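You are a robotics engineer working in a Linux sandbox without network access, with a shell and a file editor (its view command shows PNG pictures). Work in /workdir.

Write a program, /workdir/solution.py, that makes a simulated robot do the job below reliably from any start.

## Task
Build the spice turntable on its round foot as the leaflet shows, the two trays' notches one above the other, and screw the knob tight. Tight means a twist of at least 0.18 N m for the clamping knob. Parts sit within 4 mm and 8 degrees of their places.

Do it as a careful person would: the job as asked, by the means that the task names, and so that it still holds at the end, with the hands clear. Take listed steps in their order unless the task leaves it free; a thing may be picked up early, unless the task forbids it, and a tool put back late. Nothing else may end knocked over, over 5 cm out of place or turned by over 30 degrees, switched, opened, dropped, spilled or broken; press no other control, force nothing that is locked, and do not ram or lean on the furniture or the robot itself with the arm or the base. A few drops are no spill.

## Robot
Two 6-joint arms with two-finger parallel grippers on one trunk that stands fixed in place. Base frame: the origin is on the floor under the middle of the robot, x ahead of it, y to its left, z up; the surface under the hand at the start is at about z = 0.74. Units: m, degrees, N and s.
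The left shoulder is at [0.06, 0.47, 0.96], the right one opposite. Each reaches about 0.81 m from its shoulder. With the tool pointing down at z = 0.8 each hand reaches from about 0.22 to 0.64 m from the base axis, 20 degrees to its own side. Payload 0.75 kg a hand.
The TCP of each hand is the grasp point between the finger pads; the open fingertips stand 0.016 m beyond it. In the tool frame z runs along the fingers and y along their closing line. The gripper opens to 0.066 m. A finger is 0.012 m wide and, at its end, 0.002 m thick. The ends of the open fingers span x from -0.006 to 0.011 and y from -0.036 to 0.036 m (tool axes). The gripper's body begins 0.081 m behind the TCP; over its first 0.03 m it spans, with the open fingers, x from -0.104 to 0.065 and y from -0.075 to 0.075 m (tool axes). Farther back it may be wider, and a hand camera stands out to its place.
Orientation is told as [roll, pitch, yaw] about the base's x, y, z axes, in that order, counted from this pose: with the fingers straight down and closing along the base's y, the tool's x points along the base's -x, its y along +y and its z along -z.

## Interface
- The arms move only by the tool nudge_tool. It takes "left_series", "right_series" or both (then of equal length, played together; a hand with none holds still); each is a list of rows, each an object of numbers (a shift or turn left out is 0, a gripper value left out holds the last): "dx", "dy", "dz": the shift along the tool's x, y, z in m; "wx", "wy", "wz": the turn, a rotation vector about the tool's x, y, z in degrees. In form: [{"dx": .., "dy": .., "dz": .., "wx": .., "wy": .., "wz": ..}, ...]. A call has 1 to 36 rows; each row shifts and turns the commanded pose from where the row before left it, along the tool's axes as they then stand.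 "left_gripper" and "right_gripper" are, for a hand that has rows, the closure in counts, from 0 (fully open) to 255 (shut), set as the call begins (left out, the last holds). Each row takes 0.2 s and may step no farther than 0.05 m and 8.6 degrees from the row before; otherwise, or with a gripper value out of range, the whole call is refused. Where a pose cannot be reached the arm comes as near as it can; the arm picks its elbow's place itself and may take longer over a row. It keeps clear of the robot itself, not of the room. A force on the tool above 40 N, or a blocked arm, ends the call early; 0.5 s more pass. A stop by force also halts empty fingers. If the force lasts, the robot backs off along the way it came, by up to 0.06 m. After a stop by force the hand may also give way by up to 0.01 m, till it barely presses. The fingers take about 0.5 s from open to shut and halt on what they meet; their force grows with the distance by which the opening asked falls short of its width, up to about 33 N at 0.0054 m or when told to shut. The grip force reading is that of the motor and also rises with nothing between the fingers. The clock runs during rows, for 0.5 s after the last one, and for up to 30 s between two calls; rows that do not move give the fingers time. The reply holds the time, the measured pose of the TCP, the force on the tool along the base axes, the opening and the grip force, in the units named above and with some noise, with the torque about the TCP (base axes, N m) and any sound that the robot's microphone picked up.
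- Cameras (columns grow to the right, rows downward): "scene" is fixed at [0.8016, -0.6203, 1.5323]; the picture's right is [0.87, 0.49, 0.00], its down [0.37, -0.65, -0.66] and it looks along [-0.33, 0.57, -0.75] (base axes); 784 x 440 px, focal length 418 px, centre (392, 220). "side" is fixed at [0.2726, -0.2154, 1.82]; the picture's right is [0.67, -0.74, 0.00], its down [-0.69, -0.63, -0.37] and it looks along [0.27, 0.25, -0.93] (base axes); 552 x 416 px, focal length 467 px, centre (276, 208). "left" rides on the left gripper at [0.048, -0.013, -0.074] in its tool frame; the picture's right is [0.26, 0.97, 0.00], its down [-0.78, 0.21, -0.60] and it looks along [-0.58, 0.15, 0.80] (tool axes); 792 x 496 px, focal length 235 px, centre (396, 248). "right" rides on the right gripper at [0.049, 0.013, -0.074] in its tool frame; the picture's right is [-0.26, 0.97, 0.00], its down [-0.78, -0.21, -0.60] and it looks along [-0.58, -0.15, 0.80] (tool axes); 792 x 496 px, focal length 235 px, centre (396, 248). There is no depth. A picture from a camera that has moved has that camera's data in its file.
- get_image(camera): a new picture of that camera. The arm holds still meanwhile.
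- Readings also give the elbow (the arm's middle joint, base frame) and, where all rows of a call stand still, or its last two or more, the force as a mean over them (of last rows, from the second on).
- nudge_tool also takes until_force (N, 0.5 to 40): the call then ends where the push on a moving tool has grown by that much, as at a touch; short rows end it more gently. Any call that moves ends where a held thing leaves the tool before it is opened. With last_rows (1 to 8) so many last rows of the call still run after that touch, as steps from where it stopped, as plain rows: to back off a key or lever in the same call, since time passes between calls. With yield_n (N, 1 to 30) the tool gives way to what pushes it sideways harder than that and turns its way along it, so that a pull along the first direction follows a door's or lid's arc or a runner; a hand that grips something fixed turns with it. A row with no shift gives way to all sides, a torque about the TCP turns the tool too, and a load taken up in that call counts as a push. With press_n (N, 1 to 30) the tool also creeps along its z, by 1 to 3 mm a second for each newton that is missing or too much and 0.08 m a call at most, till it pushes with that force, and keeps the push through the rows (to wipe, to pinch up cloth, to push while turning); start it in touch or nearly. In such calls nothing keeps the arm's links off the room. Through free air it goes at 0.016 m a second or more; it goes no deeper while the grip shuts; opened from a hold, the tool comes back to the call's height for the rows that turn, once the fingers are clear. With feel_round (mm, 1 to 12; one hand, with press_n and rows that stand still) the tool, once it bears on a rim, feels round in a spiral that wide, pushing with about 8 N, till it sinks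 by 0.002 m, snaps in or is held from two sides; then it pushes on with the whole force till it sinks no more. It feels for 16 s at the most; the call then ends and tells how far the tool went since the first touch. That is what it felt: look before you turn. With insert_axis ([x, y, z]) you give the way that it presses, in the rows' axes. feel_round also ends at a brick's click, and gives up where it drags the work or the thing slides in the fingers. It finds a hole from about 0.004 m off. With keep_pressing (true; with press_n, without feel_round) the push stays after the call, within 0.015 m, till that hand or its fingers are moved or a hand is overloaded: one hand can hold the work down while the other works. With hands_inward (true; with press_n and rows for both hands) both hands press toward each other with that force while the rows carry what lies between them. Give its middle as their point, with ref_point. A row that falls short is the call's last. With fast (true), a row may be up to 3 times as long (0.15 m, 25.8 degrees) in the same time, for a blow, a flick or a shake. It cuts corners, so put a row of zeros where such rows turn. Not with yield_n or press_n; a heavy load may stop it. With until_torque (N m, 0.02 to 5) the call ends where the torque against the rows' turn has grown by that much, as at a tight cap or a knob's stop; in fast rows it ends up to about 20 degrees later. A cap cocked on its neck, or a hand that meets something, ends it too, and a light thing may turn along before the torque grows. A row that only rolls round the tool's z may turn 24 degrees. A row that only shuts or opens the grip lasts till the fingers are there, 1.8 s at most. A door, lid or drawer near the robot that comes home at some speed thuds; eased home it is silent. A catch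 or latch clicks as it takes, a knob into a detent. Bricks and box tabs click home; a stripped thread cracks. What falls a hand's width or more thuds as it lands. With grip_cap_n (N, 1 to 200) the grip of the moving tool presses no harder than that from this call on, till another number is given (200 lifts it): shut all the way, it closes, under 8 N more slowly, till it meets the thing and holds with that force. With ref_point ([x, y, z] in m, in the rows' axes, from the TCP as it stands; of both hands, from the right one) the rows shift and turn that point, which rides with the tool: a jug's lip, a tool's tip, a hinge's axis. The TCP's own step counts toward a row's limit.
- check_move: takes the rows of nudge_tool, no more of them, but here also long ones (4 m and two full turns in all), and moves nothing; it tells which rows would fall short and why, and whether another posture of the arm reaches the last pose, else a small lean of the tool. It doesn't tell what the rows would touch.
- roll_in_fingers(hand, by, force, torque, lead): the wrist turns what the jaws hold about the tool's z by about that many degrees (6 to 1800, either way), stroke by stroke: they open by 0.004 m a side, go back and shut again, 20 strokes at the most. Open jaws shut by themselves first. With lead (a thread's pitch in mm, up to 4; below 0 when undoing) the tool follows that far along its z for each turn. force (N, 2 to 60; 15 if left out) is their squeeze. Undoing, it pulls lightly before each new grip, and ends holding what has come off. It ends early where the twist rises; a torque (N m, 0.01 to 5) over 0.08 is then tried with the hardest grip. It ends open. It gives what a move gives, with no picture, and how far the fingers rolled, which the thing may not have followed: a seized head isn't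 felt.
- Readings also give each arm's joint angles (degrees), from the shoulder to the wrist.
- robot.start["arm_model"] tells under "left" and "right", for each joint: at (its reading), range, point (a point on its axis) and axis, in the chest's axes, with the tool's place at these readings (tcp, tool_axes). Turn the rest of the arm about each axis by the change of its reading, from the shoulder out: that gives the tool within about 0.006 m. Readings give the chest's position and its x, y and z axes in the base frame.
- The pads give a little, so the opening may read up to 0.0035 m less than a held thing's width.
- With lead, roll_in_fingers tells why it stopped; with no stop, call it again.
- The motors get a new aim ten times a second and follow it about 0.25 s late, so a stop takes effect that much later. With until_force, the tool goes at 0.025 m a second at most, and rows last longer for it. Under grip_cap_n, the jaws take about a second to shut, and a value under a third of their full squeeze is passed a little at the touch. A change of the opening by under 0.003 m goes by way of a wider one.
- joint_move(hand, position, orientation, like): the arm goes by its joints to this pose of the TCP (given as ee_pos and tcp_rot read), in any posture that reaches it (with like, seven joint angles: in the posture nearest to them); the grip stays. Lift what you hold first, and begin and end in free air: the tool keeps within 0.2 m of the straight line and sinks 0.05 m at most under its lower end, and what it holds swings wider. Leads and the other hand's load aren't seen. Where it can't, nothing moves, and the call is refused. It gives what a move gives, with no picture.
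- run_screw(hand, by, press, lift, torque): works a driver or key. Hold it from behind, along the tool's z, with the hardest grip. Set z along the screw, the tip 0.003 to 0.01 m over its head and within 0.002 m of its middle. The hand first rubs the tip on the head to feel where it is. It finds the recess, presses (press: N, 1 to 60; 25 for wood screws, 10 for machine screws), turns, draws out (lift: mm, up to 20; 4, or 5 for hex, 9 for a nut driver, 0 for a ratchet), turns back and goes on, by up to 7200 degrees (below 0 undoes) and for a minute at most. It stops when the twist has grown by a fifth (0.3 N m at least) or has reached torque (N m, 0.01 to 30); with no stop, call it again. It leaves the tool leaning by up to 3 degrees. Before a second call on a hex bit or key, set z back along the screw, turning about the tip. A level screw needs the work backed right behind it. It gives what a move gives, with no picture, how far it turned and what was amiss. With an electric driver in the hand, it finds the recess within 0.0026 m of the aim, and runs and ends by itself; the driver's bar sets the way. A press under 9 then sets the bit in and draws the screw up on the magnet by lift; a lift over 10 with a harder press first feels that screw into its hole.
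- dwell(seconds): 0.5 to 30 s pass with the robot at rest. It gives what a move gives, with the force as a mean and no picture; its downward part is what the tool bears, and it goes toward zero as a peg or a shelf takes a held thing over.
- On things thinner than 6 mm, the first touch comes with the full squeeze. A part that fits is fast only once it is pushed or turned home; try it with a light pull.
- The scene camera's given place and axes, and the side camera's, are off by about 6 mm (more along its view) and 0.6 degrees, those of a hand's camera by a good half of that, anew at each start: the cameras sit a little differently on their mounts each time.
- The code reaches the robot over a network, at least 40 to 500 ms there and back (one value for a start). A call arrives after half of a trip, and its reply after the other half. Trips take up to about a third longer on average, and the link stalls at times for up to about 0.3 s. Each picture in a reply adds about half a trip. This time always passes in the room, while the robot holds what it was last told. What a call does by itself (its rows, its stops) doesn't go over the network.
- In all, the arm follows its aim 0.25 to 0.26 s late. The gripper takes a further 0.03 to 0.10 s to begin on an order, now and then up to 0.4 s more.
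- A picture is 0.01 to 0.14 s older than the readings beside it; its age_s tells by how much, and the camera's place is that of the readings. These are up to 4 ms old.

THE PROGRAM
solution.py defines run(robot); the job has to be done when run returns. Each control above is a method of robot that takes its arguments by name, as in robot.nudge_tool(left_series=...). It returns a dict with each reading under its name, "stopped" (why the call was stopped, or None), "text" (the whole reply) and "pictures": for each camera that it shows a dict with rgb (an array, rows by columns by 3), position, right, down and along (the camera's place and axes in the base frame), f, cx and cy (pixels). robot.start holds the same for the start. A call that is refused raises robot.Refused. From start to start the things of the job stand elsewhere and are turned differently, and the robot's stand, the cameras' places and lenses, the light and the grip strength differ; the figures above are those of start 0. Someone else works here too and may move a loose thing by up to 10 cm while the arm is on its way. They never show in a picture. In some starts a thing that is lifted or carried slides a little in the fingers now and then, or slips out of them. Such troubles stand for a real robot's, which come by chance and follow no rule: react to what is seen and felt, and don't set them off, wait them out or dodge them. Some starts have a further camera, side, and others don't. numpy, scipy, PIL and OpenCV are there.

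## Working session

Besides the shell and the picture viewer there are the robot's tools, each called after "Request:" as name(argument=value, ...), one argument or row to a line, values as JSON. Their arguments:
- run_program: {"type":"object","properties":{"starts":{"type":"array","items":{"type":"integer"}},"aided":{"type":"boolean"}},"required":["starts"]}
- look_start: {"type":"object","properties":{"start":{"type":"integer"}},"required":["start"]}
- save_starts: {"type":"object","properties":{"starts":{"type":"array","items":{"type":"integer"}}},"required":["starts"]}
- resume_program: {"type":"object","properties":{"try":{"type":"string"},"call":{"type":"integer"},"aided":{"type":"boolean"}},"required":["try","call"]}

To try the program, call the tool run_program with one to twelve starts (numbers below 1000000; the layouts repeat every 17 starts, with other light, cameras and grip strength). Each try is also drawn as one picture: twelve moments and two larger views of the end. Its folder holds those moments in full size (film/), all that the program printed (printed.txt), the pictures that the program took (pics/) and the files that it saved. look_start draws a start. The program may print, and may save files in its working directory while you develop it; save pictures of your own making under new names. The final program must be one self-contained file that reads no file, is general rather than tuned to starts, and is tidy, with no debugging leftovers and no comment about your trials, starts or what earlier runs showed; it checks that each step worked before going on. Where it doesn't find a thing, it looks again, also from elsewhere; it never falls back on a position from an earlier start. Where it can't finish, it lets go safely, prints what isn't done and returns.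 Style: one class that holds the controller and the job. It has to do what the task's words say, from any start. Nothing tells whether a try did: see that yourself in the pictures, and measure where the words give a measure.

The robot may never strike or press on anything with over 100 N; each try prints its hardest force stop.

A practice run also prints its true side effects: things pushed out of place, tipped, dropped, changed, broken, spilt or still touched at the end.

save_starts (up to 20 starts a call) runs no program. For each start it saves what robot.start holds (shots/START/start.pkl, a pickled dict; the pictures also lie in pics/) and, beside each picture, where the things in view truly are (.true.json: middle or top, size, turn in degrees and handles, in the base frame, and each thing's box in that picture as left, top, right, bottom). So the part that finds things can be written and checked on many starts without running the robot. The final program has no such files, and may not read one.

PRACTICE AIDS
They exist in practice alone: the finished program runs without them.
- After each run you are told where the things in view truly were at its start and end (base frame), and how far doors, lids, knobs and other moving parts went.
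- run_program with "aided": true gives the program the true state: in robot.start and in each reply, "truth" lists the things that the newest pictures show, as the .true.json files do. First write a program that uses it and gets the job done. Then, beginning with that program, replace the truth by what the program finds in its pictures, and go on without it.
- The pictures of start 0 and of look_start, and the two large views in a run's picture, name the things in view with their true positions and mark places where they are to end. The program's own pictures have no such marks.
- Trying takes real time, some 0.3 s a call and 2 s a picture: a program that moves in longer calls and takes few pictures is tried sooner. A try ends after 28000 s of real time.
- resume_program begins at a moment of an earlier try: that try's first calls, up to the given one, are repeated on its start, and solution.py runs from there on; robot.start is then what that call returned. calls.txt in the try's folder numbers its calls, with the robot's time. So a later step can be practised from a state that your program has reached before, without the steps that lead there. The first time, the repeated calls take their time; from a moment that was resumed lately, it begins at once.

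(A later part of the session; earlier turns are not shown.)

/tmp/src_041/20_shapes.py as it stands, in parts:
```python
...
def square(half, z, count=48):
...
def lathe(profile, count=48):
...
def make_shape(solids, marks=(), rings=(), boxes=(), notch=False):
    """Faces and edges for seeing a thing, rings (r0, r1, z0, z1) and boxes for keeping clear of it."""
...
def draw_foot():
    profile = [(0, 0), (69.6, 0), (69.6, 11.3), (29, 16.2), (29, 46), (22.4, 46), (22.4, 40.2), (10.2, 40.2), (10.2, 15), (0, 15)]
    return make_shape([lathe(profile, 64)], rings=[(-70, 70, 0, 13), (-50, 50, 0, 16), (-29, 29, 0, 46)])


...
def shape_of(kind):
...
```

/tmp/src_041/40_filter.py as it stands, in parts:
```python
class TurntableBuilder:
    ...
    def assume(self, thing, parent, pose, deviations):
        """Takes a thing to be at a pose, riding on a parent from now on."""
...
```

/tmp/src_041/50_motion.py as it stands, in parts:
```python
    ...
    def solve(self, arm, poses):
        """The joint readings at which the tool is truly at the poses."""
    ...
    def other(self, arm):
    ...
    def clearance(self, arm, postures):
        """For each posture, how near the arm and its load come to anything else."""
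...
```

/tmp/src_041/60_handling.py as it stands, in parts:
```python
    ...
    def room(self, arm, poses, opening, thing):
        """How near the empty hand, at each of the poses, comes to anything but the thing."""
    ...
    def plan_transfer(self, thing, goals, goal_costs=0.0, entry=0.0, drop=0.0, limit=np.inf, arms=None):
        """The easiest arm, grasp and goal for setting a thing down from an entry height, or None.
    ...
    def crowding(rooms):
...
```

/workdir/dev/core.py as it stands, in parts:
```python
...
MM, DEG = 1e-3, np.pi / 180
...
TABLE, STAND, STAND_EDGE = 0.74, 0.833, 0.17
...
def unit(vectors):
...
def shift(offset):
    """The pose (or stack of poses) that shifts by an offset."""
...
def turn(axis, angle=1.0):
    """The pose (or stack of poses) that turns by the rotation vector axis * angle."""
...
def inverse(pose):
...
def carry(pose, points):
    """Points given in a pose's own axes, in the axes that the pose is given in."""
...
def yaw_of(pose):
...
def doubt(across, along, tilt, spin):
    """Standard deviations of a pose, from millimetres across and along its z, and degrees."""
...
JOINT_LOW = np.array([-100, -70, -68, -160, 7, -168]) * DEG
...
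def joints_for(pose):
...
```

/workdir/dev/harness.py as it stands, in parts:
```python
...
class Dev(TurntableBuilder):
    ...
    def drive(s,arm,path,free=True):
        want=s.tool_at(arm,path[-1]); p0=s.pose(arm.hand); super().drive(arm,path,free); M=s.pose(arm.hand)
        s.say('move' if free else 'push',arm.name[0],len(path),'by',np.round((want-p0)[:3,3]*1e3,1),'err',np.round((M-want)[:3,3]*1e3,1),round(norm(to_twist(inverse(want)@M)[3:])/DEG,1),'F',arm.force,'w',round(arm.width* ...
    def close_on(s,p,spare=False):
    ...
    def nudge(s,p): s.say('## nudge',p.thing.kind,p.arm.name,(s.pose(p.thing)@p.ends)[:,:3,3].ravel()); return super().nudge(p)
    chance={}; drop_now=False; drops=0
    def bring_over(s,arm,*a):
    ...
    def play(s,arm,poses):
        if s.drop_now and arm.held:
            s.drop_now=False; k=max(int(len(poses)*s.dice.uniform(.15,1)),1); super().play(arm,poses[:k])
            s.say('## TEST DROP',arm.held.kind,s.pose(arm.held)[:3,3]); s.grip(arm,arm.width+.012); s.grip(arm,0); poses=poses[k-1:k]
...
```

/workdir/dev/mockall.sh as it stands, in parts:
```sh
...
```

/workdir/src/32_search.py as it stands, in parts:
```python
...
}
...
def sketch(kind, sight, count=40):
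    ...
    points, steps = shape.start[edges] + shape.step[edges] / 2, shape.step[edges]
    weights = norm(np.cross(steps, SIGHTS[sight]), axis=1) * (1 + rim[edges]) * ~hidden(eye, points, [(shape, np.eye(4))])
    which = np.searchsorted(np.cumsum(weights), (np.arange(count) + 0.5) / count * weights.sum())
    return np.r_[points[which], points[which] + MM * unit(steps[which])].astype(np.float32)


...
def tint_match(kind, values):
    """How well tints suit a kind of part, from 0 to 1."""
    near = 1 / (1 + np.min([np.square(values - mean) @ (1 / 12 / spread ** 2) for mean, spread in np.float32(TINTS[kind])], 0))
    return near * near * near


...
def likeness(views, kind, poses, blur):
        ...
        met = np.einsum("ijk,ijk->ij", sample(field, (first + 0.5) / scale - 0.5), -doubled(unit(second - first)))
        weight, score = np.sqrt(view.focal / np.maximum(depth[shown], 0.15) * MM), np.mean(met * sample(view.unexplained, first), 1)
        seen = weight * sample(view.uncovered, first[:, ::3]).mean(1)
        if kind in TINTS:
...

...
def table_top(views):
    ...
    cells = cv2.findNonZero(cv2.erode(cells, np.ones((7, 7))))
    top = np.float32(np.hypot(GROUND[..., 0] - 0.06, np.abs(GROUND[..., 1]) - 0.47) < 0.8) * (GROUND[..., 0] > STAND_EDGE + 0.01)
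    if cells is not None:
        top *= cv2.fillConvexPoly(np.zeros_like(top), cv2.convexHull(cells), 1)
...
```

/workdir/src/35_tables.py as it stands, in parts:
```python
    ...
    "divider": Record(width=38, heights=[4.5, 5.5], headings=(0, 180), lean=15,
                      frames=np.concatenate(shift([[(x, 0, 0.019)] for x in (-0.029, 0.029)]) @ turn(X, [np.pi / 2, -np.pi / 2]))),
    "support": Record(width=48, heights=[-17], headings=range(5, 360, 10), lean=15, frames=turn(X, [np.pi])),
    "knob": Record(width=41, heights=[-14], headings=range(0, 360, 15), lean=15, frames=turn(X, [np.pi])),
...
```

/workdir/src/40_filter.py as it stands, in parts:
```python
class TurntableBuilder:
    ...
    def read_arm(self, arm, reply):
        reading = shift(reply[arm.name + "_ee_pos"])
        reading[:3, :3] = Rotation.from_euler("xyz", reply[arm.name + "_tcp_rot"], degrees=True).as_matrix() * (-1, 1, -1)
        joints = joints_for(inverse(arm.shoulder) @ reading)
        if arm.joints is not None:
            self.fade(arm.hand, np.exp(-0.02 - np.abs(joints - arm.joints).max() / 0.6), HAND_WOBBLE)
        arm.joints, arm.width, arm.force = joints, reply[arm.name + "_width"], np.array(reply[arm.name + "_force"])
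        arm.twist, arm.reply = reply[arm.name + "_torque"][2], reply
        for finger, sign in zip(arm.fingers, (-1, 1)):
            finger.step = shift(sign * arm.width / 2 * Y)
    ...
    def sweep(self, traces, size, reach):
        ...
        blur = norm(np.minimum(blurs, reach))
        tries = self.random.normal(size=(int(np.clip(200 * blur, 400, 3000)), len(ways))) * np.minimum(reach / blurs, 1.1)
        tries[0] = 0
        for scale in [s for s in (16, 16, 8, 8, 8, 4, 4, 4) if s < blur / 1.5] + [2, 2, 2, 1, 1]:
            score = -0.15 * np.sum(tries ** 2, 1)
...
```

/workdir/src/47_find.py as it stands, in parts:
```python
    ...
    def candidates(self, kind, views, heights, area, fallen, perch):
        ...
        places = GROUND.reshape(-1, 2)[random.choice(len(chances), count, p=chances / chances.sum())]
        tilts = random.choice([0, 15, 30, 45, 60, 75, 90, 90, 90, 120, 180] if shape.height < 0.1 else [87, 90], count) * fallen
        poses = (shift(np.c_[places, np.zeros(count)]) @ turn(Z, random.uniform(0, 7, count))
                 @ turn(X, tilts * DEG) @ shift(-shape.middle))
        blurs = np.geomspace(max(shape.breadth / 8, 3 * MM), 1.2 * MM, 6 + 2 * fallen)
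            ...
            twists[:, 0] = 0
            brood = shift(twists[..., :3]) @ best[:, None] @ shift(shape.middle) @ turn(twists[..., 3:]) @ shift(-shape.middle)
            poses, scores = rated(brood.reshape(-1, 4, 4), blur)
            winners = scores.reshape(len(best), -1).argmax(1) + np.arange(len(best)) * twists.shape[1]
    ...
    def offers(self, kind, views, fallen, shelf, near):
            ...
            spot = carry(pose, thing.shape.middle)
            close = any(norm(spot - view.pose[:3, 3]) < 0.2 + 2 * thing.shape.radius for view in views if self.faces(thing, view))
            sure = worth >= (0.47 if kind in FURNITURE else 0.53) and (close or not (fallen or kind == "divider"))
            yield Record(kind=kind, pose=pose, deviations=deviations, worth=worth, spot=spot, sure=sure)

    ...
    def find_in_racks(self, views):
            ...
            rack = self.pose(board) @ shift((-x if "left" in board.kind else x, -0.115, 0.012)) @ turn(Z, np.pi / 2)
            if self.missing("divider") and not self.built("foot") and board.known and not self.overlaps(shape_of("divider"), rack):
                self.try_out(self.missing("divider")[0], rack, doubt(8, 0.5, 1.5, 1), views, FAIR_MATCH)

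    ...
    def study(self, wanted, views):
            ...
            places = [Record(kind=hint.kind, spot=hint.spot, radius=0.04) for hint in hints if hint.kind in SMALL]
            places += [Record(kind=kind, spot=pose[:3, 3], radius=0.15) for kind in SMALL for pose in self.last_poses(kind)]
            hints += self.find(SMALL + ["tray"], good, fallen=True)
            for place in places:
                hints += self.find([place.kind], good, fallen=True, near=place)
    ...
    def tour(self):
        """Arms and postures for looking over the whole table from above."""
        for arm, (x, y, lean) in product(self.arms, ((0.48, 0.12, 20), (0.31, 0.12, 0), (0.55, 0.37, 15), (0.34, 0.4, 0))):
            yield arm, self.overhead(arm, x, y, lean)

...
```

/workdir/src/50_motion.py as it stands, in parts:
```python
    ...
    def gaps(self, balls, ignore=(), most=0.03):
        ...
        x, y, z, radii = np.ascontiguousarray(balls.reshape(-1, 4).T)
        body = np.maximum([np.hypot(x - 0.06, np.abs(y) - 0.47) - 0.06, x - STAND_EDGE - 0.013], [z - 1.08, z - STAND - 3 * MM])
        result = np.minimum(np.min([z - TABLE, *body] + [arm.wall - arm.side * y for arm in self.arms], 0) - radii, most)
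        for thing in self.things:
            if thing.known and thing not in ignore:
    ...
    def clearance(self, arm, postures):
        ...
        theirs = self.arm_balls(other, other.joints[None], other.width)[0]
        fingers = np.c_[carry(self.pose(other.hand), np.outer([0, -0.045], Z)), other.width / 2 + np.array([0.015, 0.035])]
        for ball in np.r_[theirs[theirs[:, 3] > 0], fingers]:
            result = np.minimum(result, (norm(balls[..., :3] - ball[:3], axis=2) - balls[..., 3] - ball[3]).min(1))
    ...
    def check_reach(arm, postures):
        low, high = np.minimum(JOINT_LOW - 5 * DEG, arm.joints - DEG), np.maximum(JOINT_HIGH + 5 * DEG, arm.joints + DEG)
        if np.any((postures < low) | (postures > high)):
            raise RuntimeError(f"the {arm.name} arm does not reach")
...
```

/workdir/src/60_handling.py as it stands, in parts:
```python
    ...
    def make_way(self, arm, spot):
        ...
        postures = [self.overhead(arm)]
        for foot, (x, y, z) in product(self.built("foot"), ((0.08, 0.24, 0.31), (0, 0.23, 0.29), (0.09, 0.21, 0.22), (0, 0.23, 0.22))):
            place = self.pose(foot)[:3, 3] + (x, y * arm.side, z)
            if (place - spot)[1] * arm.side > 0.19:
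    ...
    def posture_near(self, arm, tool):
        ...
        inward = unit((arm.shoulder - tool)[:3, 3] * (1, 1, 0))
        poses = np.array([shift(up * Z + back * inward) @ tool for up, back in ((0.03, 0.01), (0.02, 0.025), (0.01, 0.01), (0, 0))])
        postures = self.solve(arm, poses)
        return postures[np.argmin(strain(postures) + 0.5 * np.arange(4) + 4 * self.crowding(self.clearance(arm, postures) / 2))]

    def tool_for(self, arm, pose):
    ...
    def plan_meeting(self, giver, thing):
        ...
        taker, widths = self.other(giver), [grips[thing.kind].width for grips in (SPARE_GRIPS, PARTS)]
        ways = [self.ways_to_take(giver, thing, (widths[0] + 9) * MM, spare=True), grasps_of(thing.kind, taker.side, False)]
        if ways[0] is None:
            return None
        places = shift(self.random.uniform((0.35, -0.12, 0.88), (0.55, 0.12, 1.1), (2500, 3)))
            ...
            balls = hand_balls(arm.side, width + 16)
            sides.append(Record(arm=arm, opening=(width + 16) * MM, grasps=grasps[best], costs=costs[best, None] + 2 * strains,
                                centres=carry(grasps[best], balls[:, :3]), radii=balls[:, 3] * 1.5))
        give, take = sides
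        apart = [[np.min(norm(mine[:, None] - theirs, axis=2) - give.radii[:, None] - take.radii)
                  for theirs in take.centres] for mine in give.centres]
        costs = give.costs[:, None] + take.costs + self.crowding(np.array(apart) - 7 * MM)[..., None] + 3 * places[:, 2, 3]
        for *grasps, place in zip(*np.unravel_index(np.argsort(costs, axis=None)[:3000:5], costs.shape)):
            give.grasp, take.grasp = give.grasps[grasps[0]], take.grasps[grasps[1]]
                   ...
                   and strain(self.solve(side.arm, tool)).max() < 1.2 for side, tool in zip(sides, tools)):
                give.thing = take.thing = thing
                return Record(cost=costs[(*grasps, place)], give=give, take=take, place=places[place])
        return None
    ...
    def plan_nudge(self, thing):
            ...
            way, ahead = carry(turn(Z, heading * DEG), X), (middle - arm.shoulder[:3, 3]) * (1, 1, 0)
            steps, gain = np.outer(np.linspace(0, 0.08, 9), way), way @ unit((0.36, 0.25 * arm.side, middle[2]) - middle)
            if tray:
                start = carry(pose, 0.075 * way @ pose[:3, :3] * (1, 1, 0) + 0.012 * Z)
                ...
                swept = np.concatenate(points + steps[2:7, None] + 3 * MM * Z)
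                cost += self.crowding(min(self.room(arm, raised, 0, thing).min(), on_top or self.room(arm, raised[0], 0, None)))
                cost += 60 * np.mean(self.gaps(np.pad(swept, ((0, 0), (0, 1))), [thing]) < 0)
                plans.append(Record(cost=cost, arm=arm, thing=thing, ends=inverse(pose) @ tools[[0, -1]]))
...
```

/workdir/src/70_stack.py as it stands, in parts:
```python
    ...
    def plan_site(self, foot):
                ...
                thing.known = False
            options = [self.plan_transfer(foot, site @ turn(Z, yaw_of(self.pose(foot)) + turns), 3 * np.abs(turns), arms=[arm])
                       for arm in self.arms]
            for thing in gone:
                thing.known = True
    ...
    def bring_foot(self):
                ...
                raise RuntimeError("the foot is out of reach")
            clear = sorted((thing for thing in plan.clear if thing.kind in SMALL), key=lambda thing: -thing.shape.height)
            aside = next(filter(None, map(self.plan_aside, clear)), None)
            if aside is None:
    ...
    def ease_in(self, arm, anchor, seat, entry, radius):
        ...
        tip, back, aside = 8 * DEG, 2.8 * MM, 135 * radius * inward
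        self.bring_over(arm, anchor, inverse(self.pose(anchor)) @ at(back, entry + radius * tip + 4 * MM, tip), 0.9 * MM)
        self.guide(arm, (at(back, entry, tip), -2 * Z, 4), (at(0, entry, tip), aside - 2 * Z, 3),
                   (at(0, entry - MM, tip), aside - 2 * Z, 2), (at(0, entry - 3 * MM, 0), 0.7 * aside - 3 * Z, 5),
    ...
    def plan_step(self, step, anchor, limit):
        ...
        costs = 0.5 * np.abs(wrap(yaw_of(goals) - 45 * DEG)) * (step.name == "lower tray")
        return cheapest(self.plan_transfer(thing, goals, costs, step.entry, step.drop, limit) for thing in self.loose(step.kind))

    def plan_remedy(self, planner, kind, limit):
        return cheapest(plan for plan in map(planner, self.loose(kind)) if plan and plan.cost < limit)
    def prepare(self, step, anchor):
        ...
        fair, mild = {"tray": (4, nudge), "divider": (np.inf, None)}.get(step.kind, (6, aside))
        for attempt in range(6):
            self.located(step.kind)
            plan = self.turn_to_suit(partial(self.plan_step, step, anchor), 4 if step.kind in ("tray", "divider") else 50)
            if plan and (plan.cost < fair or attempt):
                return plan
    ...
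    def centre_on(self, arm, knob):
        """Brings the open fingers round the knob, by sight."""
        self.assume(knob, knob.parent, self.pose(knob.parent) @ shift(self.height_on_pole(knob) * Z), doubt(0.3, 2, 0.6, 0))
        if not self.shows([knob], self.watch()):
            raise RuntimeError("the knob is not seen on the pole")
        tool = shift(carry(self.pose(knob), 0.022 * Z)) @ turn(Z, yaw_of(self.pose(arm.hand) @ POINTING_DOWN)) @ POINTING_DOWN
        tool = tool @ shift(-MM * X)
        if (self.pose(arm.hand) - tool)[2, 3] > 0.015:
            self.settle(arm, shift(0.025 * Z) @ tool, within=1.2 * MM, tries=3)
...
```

```bash
cd /workdir; export OMP_NUM_THREADS=1; sed -n 149,158p src/20_shapes.py; sed -n 169,173p src/40_filter.py; python3 - <<'E'
import sys; sys.path.insert(0,'dev')
from ed import *
sub('src/20_shapes.py','''    profile = [(0, 0), (69.6, 0), (69.6, 11.3), (29, 16.2), (29, 46), (22.4, 46), (22.4, 40.2), (10.2, 40.2), (10.2, 15), (0, 15)]
''','''    profile = [(0, 0), (69.6, 0), (69.6, 11.3), (29, 16.2), (29, 46),
               (22.4, 46), (22.4, 40.2), (10.2, 40.2), (10.2, 15), (0, 15)]
''')
sub('src/32_search.py','''    weights = norm(np.cross(steps, SIGHTS[sight]), axis=1) * (1 + rim[edges]) * ~hidden(eye, points, [(shape, np.eye(4))])
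''','''    seen = ~hidden(eye, points, [(shape, np.eye(4))])
    weights = norm(np.cross(steps, SIGHTS[sight]), axis=1) * (1 + rim[edges]) * seen
''','''    near = 1 / (1 + np.min([np.square(values - mean) @ (1 / 12 / spread ** 2) for mean, spread in np.float32(TINTS[kind])], 0))
''','''    strays = [np.square(values - mean) @ (1 / 12 / spread ** 2) for mean, spread in np.float32(TINTS[kind])]
    near = 1 / (1 + np.min(strays, 0))
''','''        weight, score = np.sqrt(view.focal / np.maximum(depth[shown], 0.15) * MM), np.mean(met * sample(view.unexplained, first), 1)
''','''        weight = np.sqrt(view.focal / np.maximum(depth[shown], 0.15) * MM)
        score = np.mean(met * sample(view.unexplained, first), 1)
''','''    top = np.float32(np.hypot(GROUND[..., 0] - 0.06, np.abs(GROUND[..., 1]) - 0.47) < 0.8) * (GROUND[..., 0] > STAND_EDGE + 0.01)
''','''    x, y = GROUND.transpose(2, 0, 1)
    top = np.float32(np.hypot(x - 0.06, np.abs(y) - 0.47) < 0.8) * (x > STAND_EDGE + 0.01)
''')
sub('src/35_tables.py','''                      frames=np.concatenate(shift([[(x, 0, 0.019)] for x in (-0.029, 0.029)]) @ turn(X, [np.pi / 2, -np.pi / 2]))),
''','''                      frames=np.array([shift((x, 0, 0.019)) @ turn(X, tilt * DEG)
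                                       for x, tilt in product((-0.029, 0.029), (90, -90))])),
''')
sub('src/40_filter.py','''        reading[:3, :3] = Rotation.from_euler("xyz", reply[arm.name + "_tcp_rot"], degrees=True).as_matrix() * (-1, 1, -1)
        joints = joints_for(inverse(arm.shoulder) @ reading)
''','''        reading[:3, :3] = Rotation.from_euler("xyz", reply[arm.name + "_tcp_rot"], degrees=True).as_matrix()
        joints = joints_for(inverse(arm.shoulder) @ reading @ POINTING_DOWN)
''','''        arm.joints, arm.width, arm.force = joints, reply[arm.name + "_width"], np.array(reply[arm.name + "_force"])
        arm.twist, arm.reply = reply[arm.name + "_torque"][2], reply
''','''        arm.joints, arm.reply = joints, reply
        arm.width, arm.twist = reply[arm.name + "_width"], reply[arm.name + "_torque"][2]
''','''        tries = self.random.normal(size=(int(np.clip(200 * blur, 400, 3000)), len(ways))) * np.minimum(reach / blurs, 1.1)
''','''        tries = self.random.normal(size=(int(np.clip(200 * blur, 400, 3000)), len(ways)))
        tries *= np.minimum(reach / blurs, 1.1)
''')
sub('dev/harness.py',"'F',arm.force,","'F',np.array(arm.reply[arm.name+'_force']),")
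sub('src/47_find.py','''        tilts = random.choice([0, 15, 30, 45, 60, 75, 90, 90, 90, 120, 180] if shape.height < 0.1 else [87, 90], count) * fallen
''','''        tilts = [0, 15, 30, 45, 60, 75, 90, 90, 90, 120, 180] if shape.height < 0.1 else [87, 90]
''','@ turn(X, tilts * DEG) @','@ turn(X, random.choice(tilts, count) * fallen * DEG) @',
'''            brood = shift(twists[..., :3]) @ best[:, None] @ shift(shape.middle) @ turn(twists[..., 3:]) @ shift(-shape.middle)
''','''            turns = shift(shape.middle) @ turn(twists[..., 3:]) @ shift(-shape.middle)
            brood = shift(twists[..., :3]) @ best[:, None] @ turns
''','''0.2 + 2 * thing.shape.radius for view in views if self.faces(thing, view))
''','''0.2 + 2 * thing.shape.radius
                        for view in views if self.faces(thing, view))
''','''            if self.missing("divider") and not self.built("foot") and board.known and not self.overlaps(shape_of("divider"), rack):
''','''            if (self.missing("divider") and not self.built("foot") and board.known
                    and not self.overlaps(shape_of("divider"), rack)):
''','''radius=0.15) for kind in SMALL for pose in self.last_poses(kind)]
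''','''radius=0.15)
                       for kind in SMALL for pose in self.last_poses(kind)]
''','''        for arm, (x, y, lean) in product(self.arms, ((0.48, 0.12, 20), (0.31, 0.12, 0), (0.55, 0.37, 15), (0.34, 0.4, 0))):
''','''        stations = (0.48, 0.12, 20), (0.31, 0.12, 0), (0.55, 0.37, 15), (0.34, 0.4, 0)
        for arm, (x, y, lean) in product(self.arms, stations):
''')
sub('src/50_motion.py','''        body = np.maximum([np.hypot(x - 0.06, np.abs(y) - 0.47) - 0.06, x - STAND_EDGE - 0.013], [z - 1.08, z - STAND - 3 * MM])
        result = np.minimum(np.min([z - TABLE, *body] + [arm.wall - arm.side * y for arm in self.arms], 0) - radii, most)
''','''        shoulders = np.maximum(np.hypot(x - 0.06, np.abs(y) - 0.47) - 0.06, z - 1.08)
        stand = np.maximum(x - STAND_EDGE - 0.013, z - STAND - 3 * MM)
        walls = [arm.wall - arm.side * y for arm in self.arms]
        result = np.minimum(np.min([z - TABLE, shoulders, stand, *walls], 0) - radii, most)
''','''        fingers = np.c_[carry(self.pose(other.hand), np.outer([0, -0.045], Z)), other.width / 2 + np.array([0.015, 0.035])]
''','''        fingers = np.c_[carry(self.pose(other.hand), np.outer([0, -0.045], Z)), other.width / 2 + np.r_[0.015, 0.035]]
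''','''        low, high = np.minimum(JOINT_LOW - 5 * DEG, arm.joints - DEG), np.maximum(JOINT_HIGH + 5 * DEG, arm.joints + DEG)
''','''        low = np.minimum(JOINT_LOW - 5 * DEG, arm.joints - DEG)
        high = np.maximum(JOINT_HIGH + 5 * DEG, arm.joints + DEG)
''')
sub('src/60_handling.py','''        for foot, (x, y, z) in product(self.built("foot"), ((0.08, 0.24, 0.31), (0, 0.23, 0.29), (0.09, 0.21, 0.22), (0, 0.23, 0.22))):
''','''        offsets = (0.08, 0.24, 0.31), (0, 0.23, 0.29), (0.09, 0.21, 0.22), (0, 0.23, 0.22)
        for foot, (x, y, z) in product(self.built("foot"), offsets):
''','''        poses = np.array([shift(up * Z + back * inward) @ tool for up, back in ((0.03, 0.01), (0.02, 0.025), (0.01, 0.01), (0, 0))])
        postures = self.solve(arm, poses)
        return postures[np.argmin(strain(postures) + 0.5 * np.arange(4) + 4 * self.crowding(self.clearance(arm, postures) / 2))]
''','''        offsets = np.outer([0.03, 0.02, 0.01, 0], Z) + np.outer([0.01, 0.025, 0.01, 0], inward)
        postures = self.solve(arm, shift(offsets) @ tool)
        costs = strain(postures) + 0.5 * np.arange(4) + 4 * self.crowding(self.clearance(arm, postures) / 2)
        return postures[costs.argmin()]
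''','''spare=True), grasps_of(thing.kind, taker.side, False)]
''','''spare=True),
                grasps_of(thing.kind, taker.side, False)]
''','''            sides.append(Record(arm=arm, opening=(width + 16) * MM, grasps=grasps[best], costs=costs[best, None] + 2 * strains,
                                centres=carry(grasps[best], balls[:, :3]), radii=balls[:, 3] * 1.5))
''','''            sides.append(Record(arm=arm, thing=thing, opening=(width + 16) * MM,
                                grasps=grasps[best], costs=costs[best, None] + 2 * strains,
                                centres=carry(grasps[best], balls[:, :3]), radii=balls[:, 3] * 1.5))
''','''                give.thing = take.thing = thing
''','','''        costs = give.costs[:, None] + take.costs + self.crowding(np.array(apart) - 7 * MM)[..., None] + 3 * places[:, 2, 3]
''','''        costs = give.costs[:, None] + take.costs + 3 * places[:, 2, 3]
        costs += self.crowding(np.array(apart) - 7 * MM)[..., None]
''','''            steps, gain = np.outer(np.linspace(0, 0.08, 9), way), way @ unit((0.36, 0.25 * arm.side, middle[2]) - middle)
''','''            steps = np.outer(np.linspace(0, 0.08, 9), way)
            gain = way @ unit((0.36, 0.25 * arm.side, middle[2]) - middle)
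''','''                cost += self.crowding(min(self.room(arm, raised, 0, thing).min(), on_top or self.room(arm, raised[0], 0, None)))
''','''                landing = np.inf if on_top else self.room(arm, raised[0], 0, None)
                cost += self.crowding(min(self.room(arm, raised, 0, thing).min(), landing))
''')
sub('src/70_stack.py','''            options = [self.plan_transfer(foot, site @ turn(Z, yaw_of(self.pose(foot)) + turns), 3 * np.abs(turns), arms=[arm])
                       for arm in self.arms]
''','''            goals = site @ turn(Z, yaw_of(self.pose(foot)) + turns)
            options = [self.plan_transfer(foot, goals, 3 * np.abs(turns), arms=[arm]) for arm in self.arms]
''','''            clear = sorted((thing for thing in plan.clear if thing.kind in SMALL), key=lambda thing: -thing.shape.height)
''','''            clear = [thing for thing in plan.clear if thing.kind in SMALL]
            clear.sort(key=lambda thing: -thing.shape.height)
''','''        self.bring_over(arm, anchor, inverse(self.pose(anchor)) @ at(back, entry + radius * tip + 4 * MM, tip), 0.9 * MM)
''','''        start = at(back, entry + radius * tip + 4 * MM, tip)
        self.bring_over(arm, anchor, inverse(self.pose(anchor)) @ start, 0.9 * MM)
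''','''step.drop, limit) for thing in self.loose(step.kind))
''','''step.drop, limit)
                        for thing in self.loose(step.kind))
''','''        for attempt in range(6):
            self.located(step.kind)
            plan = self.turn_to_suit(partial(self.plan_step, step, anchor), 4 if step.kind in ("tray", "divider") else 50)
''','''        easy = 4 if step.kind in ("tray", "divider") else 50
        for attempt in range(6):
            self.located(step.kind)
            plan = self.turn_to_suit(partial(self.plan_step, step, anchor), easy)
''','''        self.assume(knob, knob.parent, self.pose(knob.parent) @ shift(self.height_on_pole(knob) * Z), doubt(0.3, 2, 0.6, 0))
''','''        pole = knob.parent
        self.assume(knob, pole, self.pose(pole) @ shift(self.height_on_pole(knob) * Z), doubt(0.3, 2, 0.6, 0))
''','''        tool = shift(carry(self.pose(knob), 0.022 * Z)) @ turn(Z, yaw_of(self.pose(arm.hand) @ POINTING_DOWN)) @ POINTING_DOWN
        tool = tool @ shift(-MM * X)
''','''        heading = turn(Z, yaw_of(self.pose(arm.hand) @ POINTING_DOWN))
        tool = shift(carry(self.pose(knob), 0.022 * Z)) @ heading @ POINTING_DOWN @ shift(-MM * X)
''')
E
./build.sh; grep -n '.\{121,\}' src/*.py; grep -n "\.force" dev/*.py | grep -v "core\|fallback" | head
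```

```text
def draw_knob():
    return make_shape([lathe([(0, 0), (10.8, 0), (10.8, 7.8), (20.6, 7.8), (20.6, 21.6), (17.1, 21.6), (17.1, 24), (0, 24)])],
                      rings=[(-20.8, 20.8, 7.8, 24), (-11, 11, 0, 8)])


def draw_foot():
    profile = [(0, 0), (69.6, 0), (69.6, 11.3), (29, 16.2), (29, 46), (22.4, 46), (22.4, 40.2), (10.2, 40.2), (10.2, 15), (0, 15)]
    return make_shape([lathe(profile, 64)], rings=[(-70, 70, 0, 13), (-50, 50, 0, 16), (-29, 29, 0, 46)])

        ways, blurs = ways[blurs > 0.25], blurs[blurs > 0.25]
        blur = norm(np.minimum(blurs, reach))
        tries = self.random.normal(size=(int(np.clip(200 * blur, 400, 3000)), len(ways))) * np.minimum(reach / blurs, 1.1)
        tries[0] = 0
        for scale in [s for s in (16, 16, 8, 8, 8, 4, 4, 4) if s < blur / 1.5] + [2, 2, 2, 1, 1]:
src/20_shapes.py:151:    return make_shape([lathe([(0, 0), (10.8, 0), (10.8, 7.8), (20.6, 7.8), (20.6, 21.6), (17.1, 21.6), (17.1, 24), (0, 24)])],
```

```bash
cd /workdir; export OMP_NUM_THREADS=1; python3 - <<'E'
import sys; sys.path.insert(0,'dev')
from ed import *
sub('src/20_shapes.py','''    return make_shape([lathe([(0, 0), (10.8, 0), (10.8, 7.8), (20.6, 7.8), (20.6, 21.6), (17.1, 21.6), (17.1, 24), (0, 24)])],
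                      rings=[(-20.8, 20.8, 7.8, 24), (-11, 11, 0, 8)])
''','''    profile = [(0, 0), (10.8, 0), (10.8, 7.8), (20.6, 7.8), (20.6, 21.6), (17.1, 21.6), (17.1, 24), (0, 24)]
    return make_shape([lathe(profile)], rings=[(-20.8, 20.8, 7.8, 24), (-11, 11, 0, 8)])
''')
sub('dev/harness.py','s.dice.uniform(.15,1)','s.dice.uniform(*s.where)','chance={}; drop_now','where=(.15,1); chance={}; drop_now')
E
./build.sh; timeout 570 bash dev/mockall.sh
```

```text
 0 fooL8.9/50 noway calls 481 
 1 calls 464 
 2 fooR5.2/45 polL5.4/70 NUDGE TROUBLE search ['install', 'prepare', 'located', 'search'] calls 284 
 3 fooL7.1/55 calls 434 
 4 calls 431 
 5 calls 425 
 6 calls 384 
 7 fooL7.2/45 calls 428 
 8 calls 406 
 9 fooL4.2/35 noway calls 455 
 10 fooL5.4/25 calls 427 
 11 calls 469 
 12 fooL6.0/40 knoR4.4/50 calls 431 
 13 fooL7.1/45 calls 476 
 14 polL5.6/75 calls 402 
 15 beaL4.0/40 calls 463 
 16 calls 419 
```

```bash
cd /workdir; cat > solution.py <<'E'
import sys;sys.path.insert(0,'/workdir/dev')
from harness import *
def run(robot): main(robot,most_troubles=18,where=(.78,.97),chance={'tube':.5,'support':.3,'collar':.7,'knob':.7,'divider':.15})
E
```

```text
(no output)
```

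Request:
run_program(
  starts=[112,113,114,115,116,117],
  aided=true,
)

```text
start 112: the program ran to its end; ended at 1781 s after 1078 calls; force stops 0; side effects: none; picture: runs/043_start112/film.png
truly, at the start (base frame, m): turntable foot middle [0.556, 0.049, 0.763], turned 119.0 degrees; ball bearing middle [0.575, 0.259, 0.76], turned -164.0 degrees; turntable pole middle [0.406, -0.046, 0.855], turned 155.0 degrees; tray support middle [0.329, 0.313, 0.753], turned 177.0 degrees; tray divider middle [0.43, 0.405, 0.771], turned 0.0 degrees; tray divider middle [0.43, 0.46, 0.771], turned 0.0 degrees; turntable tray middle [0.629, 0.452, 0.765], turned -106.0 degrees; spacer tube middle [0.692, 0.231, 0.782], turned 95.0 degrees; tray support middle [0.328, -0.041, 0.753], turned 35.0 degrees; tray divider middle [0.43, -0.285, 0.771], turned 0.0 degrees; tray divider middle [0.43, -0.34, 0.771], turned 0.0 degrees; turntable tray middle [0.595, -0.26, 0.765], turned -180.0 degrees; top collar middle [0.422, -0.241, 0.76], turned 54.0 degrees; clamping knob middle [0.329, -0.273, 0.752], turned 35.0 degrees; parts board middle [0.545, 0.345, 0.754], turned -90.0 degrees; parts board middle [0.545, -0.225, 0.764], turned -90.0 degrees
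truly, at the end (base frame, m): turntable foot middle [0.299, 0.061, 0.763], turned 118.0 degrees; ball bearing middle [0.299, 0.061, 0.788], turned 95.0 degrees; turntable pole middle [0.299, 0.061, 0.877], turned -5.0 degrees; tray support middle [0.299, 0.061, 0.815], turned 86.0 degrees; tray divider middle [0.34, -0.495, 0.759], turned -120.0 degrees; tray divider middle [0.43, 0.46, 0.771], turned 0.0 degrees; turntable tray middle [0.299, 0.06, 0.841], turned 175.0 degrees; spacer tube middle [0.692, 0.231, 0.782], turned 95.0 degrees; tray support middle [0.281, -0.376, 0.753], turned 151.0 degrees; tray divider middle [0.281, 0.005, 0.842], turned 85.0 degrees; tray divider middle [0.43, -0.34, 0.771], turned 0.0 degrees; turntable tray middle [0.595, -0.26, 0.765], turned -180.0 degrees; top collar middle [0.422, -0.241, 0.76], turned 54.0 degrees; clamping knob middle [0.329, -0.273, 0.752], turned 35.0 degrees; parts board middle [0.545, 0.345, 0.754], turned -90.0 degrees; parts board middle [0.545, -0.225, 0.764], turned -90.0 degrees

start 113: the program ran to its end; ended at 1679 s after 751 calls; force stops 0; side effects: none; picture: runs/043_start113/film.png
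truly, at the start (base frame, m): turntable foot middle [0.579, 0.031, 0.763], turned -90.0 degrees; ball bearing middle [0.432, 0.093, 0.748], turned -33.0 degrees; turntable pole middle [0.731, 0.156, 0.855], turned 80.0 degrees; tray support middle [0.462, 0.286, 0.765], turned -10.0 degrees; tray divider middle [0.48, 0.405, 0.771], turned 0.0 degrees; tray divider middle [0.48, 0.46, 0.771], turned 0.0 degrees; turntable tray middle [0.709, 0.427, 0.765], turned -73.0 degrees; spacer tube middle [0.567, 0.157, 0.754], turned 0.0 degrees; tray support middle [0.536, -0.1, 0.765], turned 123.0 degrees; tray divider middle [0.48, -0.285, 0.771], turned 0.0 degrees; tray divider middle [0.48, -0.34, 0.771], turned 0.0 degrees; turntable tray middle [0.718, -0.28, 0.765], turned -178.0 degrees; top collar middle [0.403, -0.165, 0.748], turned -157.0 degrees; clamping knob middle [0.373, -0.107, 0.752], turned -177.0 degrees; parts board middle [0.595, -0.225, 0.764], turned -90.0 degrees; parts board middle [0.595, 0.345, 0.754], turned -90.0 degrees
truly, at the end (base frame, m): turntable foot middle [0.301, -0.035, 0.763], turned -97.0 degrees; ball bearing middle [0.301, -0.036, 0.788], turned 139.0 degrees; turntable pole middle [0.302, -0.04, 0.878], turned -57.0 degrees; tray support middle [0.462, 0.286, 0.765], turned -10.0 degrees; tray divider middle [0.48, 0.405, 0.771], turned 0.0 degrees; tray divider middle [0.48, 0.46, 0.771], turned 0.0 degrees; turntable tray middle [0.709, 0.427, 0.765], turned -73.0 degrees; spacer tube middle [0.353, -0.08, 0.843], turned -140.0 degrees; tray support middle [0.301, -0.037, 0.817], turned -147.0 degrees; tray divider middle [0.253, -0.07, 0.85], turned 33.0 degrees; tray divider middle [0.332, -0.088, 0.847], turned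 123.0 degrees; turntable tray middle [0.302, -0.038, 0.843], turned 123.0 degrees; top collar middle [0.403, -0.156, 0.748], turned -160.0 degrees; clamping knob middle [0.306, -0.264, 0.752], turned -75.0 degrees; parts board middle [0.595, 0.345, 0.754], turned -90.0 degrees; parts board middle [0.595, -0.225, 0.764], turned -90.0 degrees

start 114: the program ran to its end; ended at 2372 s after 990 calls; force stops 0; side effects: sc spacer on the floor; picture: runs/043_start114/film.png
truly, at the start (base frame, m): turntable foot middle [0.62, 0.079, 0.763], turned -47.0 degrees; ball bearing middle [0.434, 0.025, 0.748], turned 91.0 degrees; turntable pole middle [0.477, -0.048, 0.855], turned -115.0 degrees; tray support middle [0.372, 0.23, 0.753], turned -115.0 degrees; tray divider middle [0.477, 0.408, 0.771], turned 0.0 degrees; tray divider middle [0.477, 0.463, 0.771], turned 0.0 degrees; turntable tray middle [0.642, 0.384, 0.765], turned -90.0 degrees; spacer tube middle [0.793, 0.309, 0.77], turned -57.0 degrees; tray support middle [0.375, -0.247, 0.753], turned 172.0 degrees; tray divider middle [0.48, -0.285, 0.771], turned 0.0 degrees; tray divider middle [0.48, -0.34, 0.771], turned 0.0 degrees; turntable tray middle [0.645, -0.26, 0.765], turned 180.0 degrees; top collar middle [0.403, -0.347, 0.748], turned 114.0 degrees; clamping knob middle [0.662, -0.061, 0.754], turned -178.0 degrees; parts board middle [0.595, -0.225, 0.764], turned -90.0 degrees; parts board middle [0.592, 0.349, 0.754], turned -90.0 degrees
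truly, at the end (base frame, m): turntable foot middle [0.31, 0.025, 0.763], turned -54.0 degrees; ball bearing middle [0.31, 0.025, 0.788], turned -168.0 degrees; turntable pole middle [0.309, 0.025, 0.877], turned -78.0 degrees; tray support middle [0.309, 0.025, 0.815], turned 101.0 degrees; tray divider middle [0.477, 0.408, 0.771], turned 0.0 degrees; tray divider middle [0.477, 0.463, 0.771], turned 0.0 degrees; turntable tray middle [0.309, 0.025, 0.841], turned 102.0 degrees; tray support middle [0.375, -0.247, 0.753], turned 172.0 degrees; tray divider middle [0.252, 0.012, 0.851], turned 12.0 degrees; tray divider middle [0.321, -0.033, 0.851], turned -78.0 degrees; turntable tray middle [0.645, -0.26, 0.765], turned -180.0 degrees; top collar middle [0.403, -0.347, 0.748], turned 114.0 degrees; clamping knob middle [0.662, -0.061, 0.754], turned -178.0 degrees; parts board middle [0.592, 0.349, 0.754], turned -90.0 degrees; parts board middle [0.595, -0.225, 0.764], turned -90.0 degrees

start 115: the program ran to its end; ended at 3184 s after 1267 calls; force stops 0; side effects: none; picture: runs/043_start115/film.png
truly, at the start (base frame, m): turntable foot middle [0.671, 0.07, 0.763], turned 79.0 degrees; ball bearing middle [0.408, 0.266, 0.748], turned -160.0 degrees; turntable pole middle [0.527, -0.122, 0.867], turned 124.0 degrees; tray support middle [0.414, 0.151, 0.753], turned 171.0 degrees; tray divider middle [0.48, 0.405, 0.771], turned 0.0 degrees; tray divider middle [0.48, 0.46, 0.771], turned 0.0 degrees; turntable tray middle [0.645, 0.38, 0.765], turned -90.0 degrees; spacer tube middle [0.581, 0.202, 0.782], turned -97.0 degrees; tray support middle [0.433, 0.015, 0.753], turned 4.0 degrees; tray divider middle [0.48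, -0.285, 0.771], turned 0.0 degrees; tray divider middle [0.48, -0.34, 0.771], turned 0.0 degrees; turntable tray middle [0.722, -0.343, 0.765], turned -74.0 degrees; top collar middle [0.486, 0.101, 0.748], turned -59.0 degrees; clamping knob middle [0.645, -0.15, 0.764], turned -140.0 degrees; parts board middle [0.595, -0.225, 0.764], turned -90.0 degrees; parts board middle [0.595, 0.345, 0.754], turned -90.0 degrees
truly, at the end (base frame, m): turntable foot middle [0.296, -0.038, 0.763], turned 59.0 degrees; turntable pole middle [0.296, -0.038, 0.877], turned -75.0 degrees; tray support middle [0.296, -0.038, 0.815], turned 104.0 degrees; tray divider middle [0.48, 0.405, 0.771], turned 0.0 degrees; tray divider middle [0.24, -0.052, 0.85], turned 13.0 degrees; turntable tray middle [0.645, 0.38, 0.765], turned -90.0 degrees; spacer tube middle [0.753, 0.162, 0.754], turned 28.0 degrees; tray support middle [0.28, 0.291, 0.753], turned -90.0 degrees; tray divider middle [0.309, -0.098, 0.85], turned 103.0 degrees; tray divider middle [0.48, -0.34, 0.771], turned 0.0 degrees; turntable tray middle [0.296, -0.038, 0.841], turned 103.0 degrees; top collar middle [0.311, 0.439, 0.748], turned -90.0 degrees; clamping knob middle [0.645, -0.15, 0.764], turned -140.0 degrees; parts board middle [0.595, 0.345, 0.754], turned -90.0 degrees; parts board middle [0.595, -0.225, 0.764], turned -90.0 degrees

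start 116: the program ran to its end; ended at 749 s after 555 calls; force stops 0; side effects: none; picture: runs/043_start116/film.png
truly, at the start (base frame, m): turntable foot middle [0.482, 0.081, 0.763], turned 5.0 degrees; ball bearing middle [0.475, 0.363, 0.76], turned 61.0 degrees; turntable pole middle [0.71, 0.012, 0.855], turned -163.0 degrees; tray support middle [0.575, 0.232, 0.765], turned 124.0 degrees; tray divider middle [0.467, 0.411, 0.771], turned 3.0 degrees; tray divider middle [0.465, 0.466, 0.771], turned 3.0 degrees; turntable tray middle [0.633, 0.394, 0.765], turned -87.0 degrees; spacer tube middle [0.672, 0.235, 0.782], turned 111.0 degrees; tray support middle [0.458, -0.059, 0.759], turned -130.0 degrees; tray divider middle [0.48, -0.285, 0.771], turned 0.0 degrees; tray divider middle [0.48, -0.34, 0.771], turned 0.0 degrees; turntable tray middle [0.645, -0.26, 0.765], turned 180.0 degrees; top collar middle [0.396, -0.306, 0.748], turned -155.0 degrees; clamping knob middle [0.634, -0.06, 0.754], turned -120.0 degrees; parts board middle [0.585, 0.356, 0.754], turned -87.0 degrees
truly, at the end (base frame, m): turntable foot middle [0.304, 0.023, 0.763], turned 4.0 degrees; ball bearing middle [0.304, 0.023, 0.788], turned 64.0 degrees; turntable pole middle [0.304, 0.022, 0.877], turned 136.0 degrees; tray support middle [0.304, 0.023, 0.925], turned 136.0 degrees; tray divider middle [0.346, 0.066, 0.851], turned 46.0 degrees; tray divider middle [0.263, 0.063, 0.851], turned -44.0 degrees; turntable tray middle [0.304, 0.022, 0.841], turned -44.0 degrees; spacer tube middle [0.304, 0.023, 0.882], turned 46.0 degrees; tray divider middle [0.344, 0.064, 0.961], turned 46.0 degrees; tray divider middle [0.26, 0.064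, 0.961], turned 136.0 degrees; turntable tray middle [0.304, 0.022, 0.951], turned -44.0 degrees; top collar middle [0.304, 0.022, 0.97], turned -43.0 degrees; clamping knob middle [0.304, 0.023, 0.998], turned -169.0 degrees; parts board middle [0.595, -0.224, 0.764], turned -90.0 degrees

start 117: the program ran to its end; ended at 813 s after 584 calls; force stops 0; side effects: none; picture: runs/043_start117/film.png
truly, at the start (base frame, m): turntable foot middle [0.529, 0.073, 0.763], turned -93.0 degrees; ball bearing middle [0.65, 0.065, 0.748], turned 87.0 degrees; turntable pole middle [0.555, -0.044, 0.855], turned 84.0 degrees; tray support middle [0.335, 0.295, 0.753], turned -25.0 degrees; tray divider middle [0.43, 0.405, 0.771], turned 0.0 degrees; tray divider middle [0.43, 0.46, 0.771], turned 0.0 degrees; turntable tray middle [0.619, 0.489, 0.765], turned -162.0 degrees; spacer tube middle [0.474, 0.241, 0.782], turned -19.0 degrees; tray support middle [0.413, -0.395, 0.758], turned -73.0 degrees; tray divider middle [0.43, -0.285, 0.771], turned 0.0 degrees; tray divider middle [0.43, -0.34, 0.771], turned 0.0 degrees; turntable tray middle [0.595, -0.26, 0.765], turned 180.0 degrees; top collar middle [0.492, -0.403, 0.748], turned 127.0 degrees; clamping knob middle [0.37, -0.027, 0.752], turned 38.0 degrees; parts board middle [0.545, 0.345, 0.754], turned -90.0 degrees; parts board middle [0.545, -0.225, 0.764], turned -90.0 degrees
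truly, at the end (base frame, m): turntable foot middle [0.296, -0.032, 0.763], turned -104.0 degrees; ball bearing middle [0.296, -0.032, 0.788], turned 77.0 degrees; turntable pole middle [0.296, -0.033, 0.877], turned -153.0 degrees; tray support middle [0.296, -0.033, 0.925], turned -61.0 degrees; tray divider middle [0.243, -0.064, 0.851], turned 30.0 degrees; tray divider middle [0.325, -0.085, 0.961], turned 119.0 degrees; turntable tray middle [0.296, -0.033, 0.841], turned 120.0 degrees; spacer tube middle [0.296, -0.033, 0.882], turned 118.0 degrees; tray support middle [0.296, -0.033, 0.815], turned 120.0 degrees; tray divider middle [0.326, -0.085, 0.851], turned 120.0 degrees; tray divider middle [0.245, -0.062, 0.961], turned -151.0 degrees; turntable tray middle [0.296, -0.033, 0.951], turned 119.0 degrees; top collar middle [0.296, -0.033, 0.97], turned 24.0 degrees; clamping knob middle [0.296, -0.033, 0.998], turned -96.0 degrees; parts board middle [0.545, -0.225, 0.764], turned -90.0 degrees; parts board middle [0.545, 0.345, 0.754], turned -90.0 degrees
```

```bash
cd /workdir; W=125 ./g 043 '###|Not done|TEST|Error|nudge |hand over|## spin' | grep -v '!!' | awk '{k=$0; sub(/^\[[0-9]+ [0-9]+s\] /,"",k); k=substr(k,1,18); if(k!=p) print; p=k}' | head -100; tail -14 runs/043_start117/out.txt | cut -c1-160
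```

```text
--- 043_start112
[203 330s] ## TEST DROP divider [0.22 0.03 0.93]
[206 332s] ### TROUBLE the divider has slipped out ['install', 'insert', 'slot_in', 'bring_over', 'bring_over', 'travel', 'dr
[214 338s] ## nudge divider left [0.25 0.06 0.87 0.29 0.13 0.87]
[232 375s] ## nudge divider right [0.24 0.09 0.85 0.25 0.01 0.85]
[331 588s] ### TROUBLE there is no way to take the first divider ['install', 'prepare']
[352 628s] ## nudge divider right [0.29 0 0.87 0.27 -0.08 0.87]
[439 789s] ### TROUBLE there is no way to take the first divider ['install', 'prepare']
[460 828s] ## nudge divider right [0.28 0 0.86 0.27 -0.08 0.86]
[548 994s] ### TROUBLE there is no way to take the first divider ['install', 'prepare']
[569 1034s] ## nudge divider right [0.27 0.01 0.87 0.23 -0.06 0.87]
[660 1201s] ### TROUBLE there is no way to take the first divider ['install', 'prepare']
[749 1323s] ### TROUBLE the divider is not where it was ['install', 'prepare', 'put_aside', 'put_aside', 'pick', 'take_hold',
[837 1441s] ## hand over divider 4.6
[903 1535s] ### TROUBLE there is no way to take the first divider ['install', 'prepare']
[1074 1771s] ### TROUBLE the divider is not where it was ['install', 'prepare', 'put_aside', 'put_aside', 'pick', 'take_hold'
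Not done: first divider, second divider, tube, upper support, upper tray, third divider, fourth divider, collar, turning the 
--- 043_start113
[191 354s] ## TEST DROP support [0.32 -0.04 1.02]
[198 360s] ### TROUBLE the lower support is not seen in its place ['install']
[354 586s] ## TEST DROP tube [0.32 -0.02 1.08]
[357 589s] ### TROUBLE the tube has slipped out ['install', 'insert', 'thread', 'bring_over', 'bring_over', 'travel', 'drive'
[395 679s] ### TROUBLE it found no way there; nothing moved ['recover', 'back_off', 'glide', 'drive', 'drive', 'play', 'play'
[415 729s] ## spin -40
[434 779s] ## nudge tube right [0.35 -0.07 0.87 0.39 -0.14 0.87]
[466 867s] ### TROUBLE the fingers missed the tube ['install', 'pick', 'take_hold', 'close_on', 'close_on']
[533 1064s] ## nudge tube right [0.34 -0.08 0.87 0.4 -0.14 0.87]
[560 1157s] ### TROUBLE the fingers missed the tube ['install', 'pick', 'take_hold', 'close_on', 'close_on']
[570 1174s] ## nudge tube right [0.35 -0.09 0.87 0.36 -0.17 0.87]
[601 1255s] ### TROUBLE the fingers missed the tube ['install', 'pick', 'take_hold', 'close_on', 'close_on']
[611 1274s] ## nudge tube right [0.34 -0.08 0.88 0.38 -0.15 0.88]
[670 1467s] ### TROUBLE the fingers missed the tube ['install', 'pick', 'take_hold', 'close_on', 'close_on']
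[680 1484s] ## nudge tube right [0.34 -0.09 0.87 0.4 -0.14 0.87]
[708 1564s] ### TROUBLE the fingers missed the tube ['install', 'pick', 'take_hold', 'close_on', 'close_on']
[718 1584s] ## nudge tube right [0.35 -0.08 0.87 0.39 -0.15 0.87]
[745 1664s] ### TROUBLE the fingers missed the tube ['install', 'pick', 'take_hold', 'close_on', 'close_on']
Not done: tube, upper support, upper tray, third divider, fourth divider, collar, turning the notch to a hand, knob, tighteni
--- 043_start114
[32 75s] ### TROUBLE the bearing is not where it was ['bring_foot', 'put_aside', 'put_aside', 'pick', 'take_hold', 'close_on'
[286 414s] ### TROUBLE the divider has not gone in ['install', 'insert', 'check_depth']
[368 518s] ### TROUBLE the tube has not gone in ['install', 'insert', 'thread', 'check_depth']
[385 534s] ## TEST DROP tube [0.3 0.03 1.03]
[392 539s] ### TROUBLE the tube is not seen in its place ['install']
[494 832s] ### TROUBLE a tube is not found ['install', 'located']
[984 2357s] ### TROUBLE the tube is not where it was ['install', 'pick', 'take_hold', 'close_on', 'close_on']
Not done: tube, upper support, upper tray, third divider, fourth divider, collar, turning the notch to a hand, knob, tighteni
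--- 043_start115
[248 401s] ## TEST DROP divider [0.34 0.09 0.88]
[251 404s] ### TROUBLE the divider has slipped out ['install', 'insert', 'slot_in', 'bring_over', 'bring_over', 'travel', 'dr
[296 492s] ### TROUBLE the left hand has met something ['install', 'pick', 'take_hold', 'close_on', 'close_on', 'settle']
[300 497s] ## spin -140
[445 681s] ## TEST DROP tube [0.33 -0.02 1.01]
[448 684s] ### TROUBLE the tube has slipped out ['install', 'insert', 'thread', 'bring_over', 'bring_over', 'travel', 'drive'
[563 1020s] ### TROUBLE a tube is not found ['install', 'located']
[735 1517s] ### TROUBLE there is no way to take the tube ['install', 'prepare']
[850 1866s] ### TROUBLE a tube is not found ['install', 'located']
[1263 3156s] ### TROUBLE there is no way to take the tube ['install', 'prepare']
Not done: tube, upper support, upper tray, third divider, fourth divider, collar, turning the notch to a hand, knob, tighteni
--- 043_start116
[223 355s] ### TROUBLE the divider has not gone in ['install', 'insert', 'check_depth']
### CRASH
TypeError: Dev.stroke() got an unexpected keyword argument 'gently'
--- 043_start117
[471 646s] ## TEST DROP collar [0.37 -0.09 1.03]
[474 649s] ### TROUBLE the collar has slipped out ['install', 'insert', 'thread', 'bring_over', 'bring_over', 'travel', 'driv
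[511 700s] ## spin -140
### CRASH
TypeError: Dev.stroke() got an unexpected keyword argument 'gently'
  File "/workdir/dev/core.py", line 2363, in run
    while work and self.persist(work[0][1]):
                   ~~~~~~~~~~~~^^^^^^^^^^^^
  File "/workdir/dev/harness.py", line 92, in persist
    return True if s.skip else super().persist(action)
                               ~~~~~~~~~~~~~~~^^^^^^^^
  File "/workdir/dev/core.py", line 2346, in persist
    action()
    ~~~~~~^^
  File "/workdir/dev/core.py", line 2227, in tighten
    twists.append(self.stroke(arm, knob, gently=twists[-1] > TIGHT_TWIST / 2))
                  ~~~~~~~~~~~^^^^^^^^^^^^^^^^^^^^^^^^^^^^^^^^^^^^^^^^^^^^^^^^
TypeError: Dev.stroke() got an unexpected keyword argument 'gently'
=== real 896 cpu 133
```

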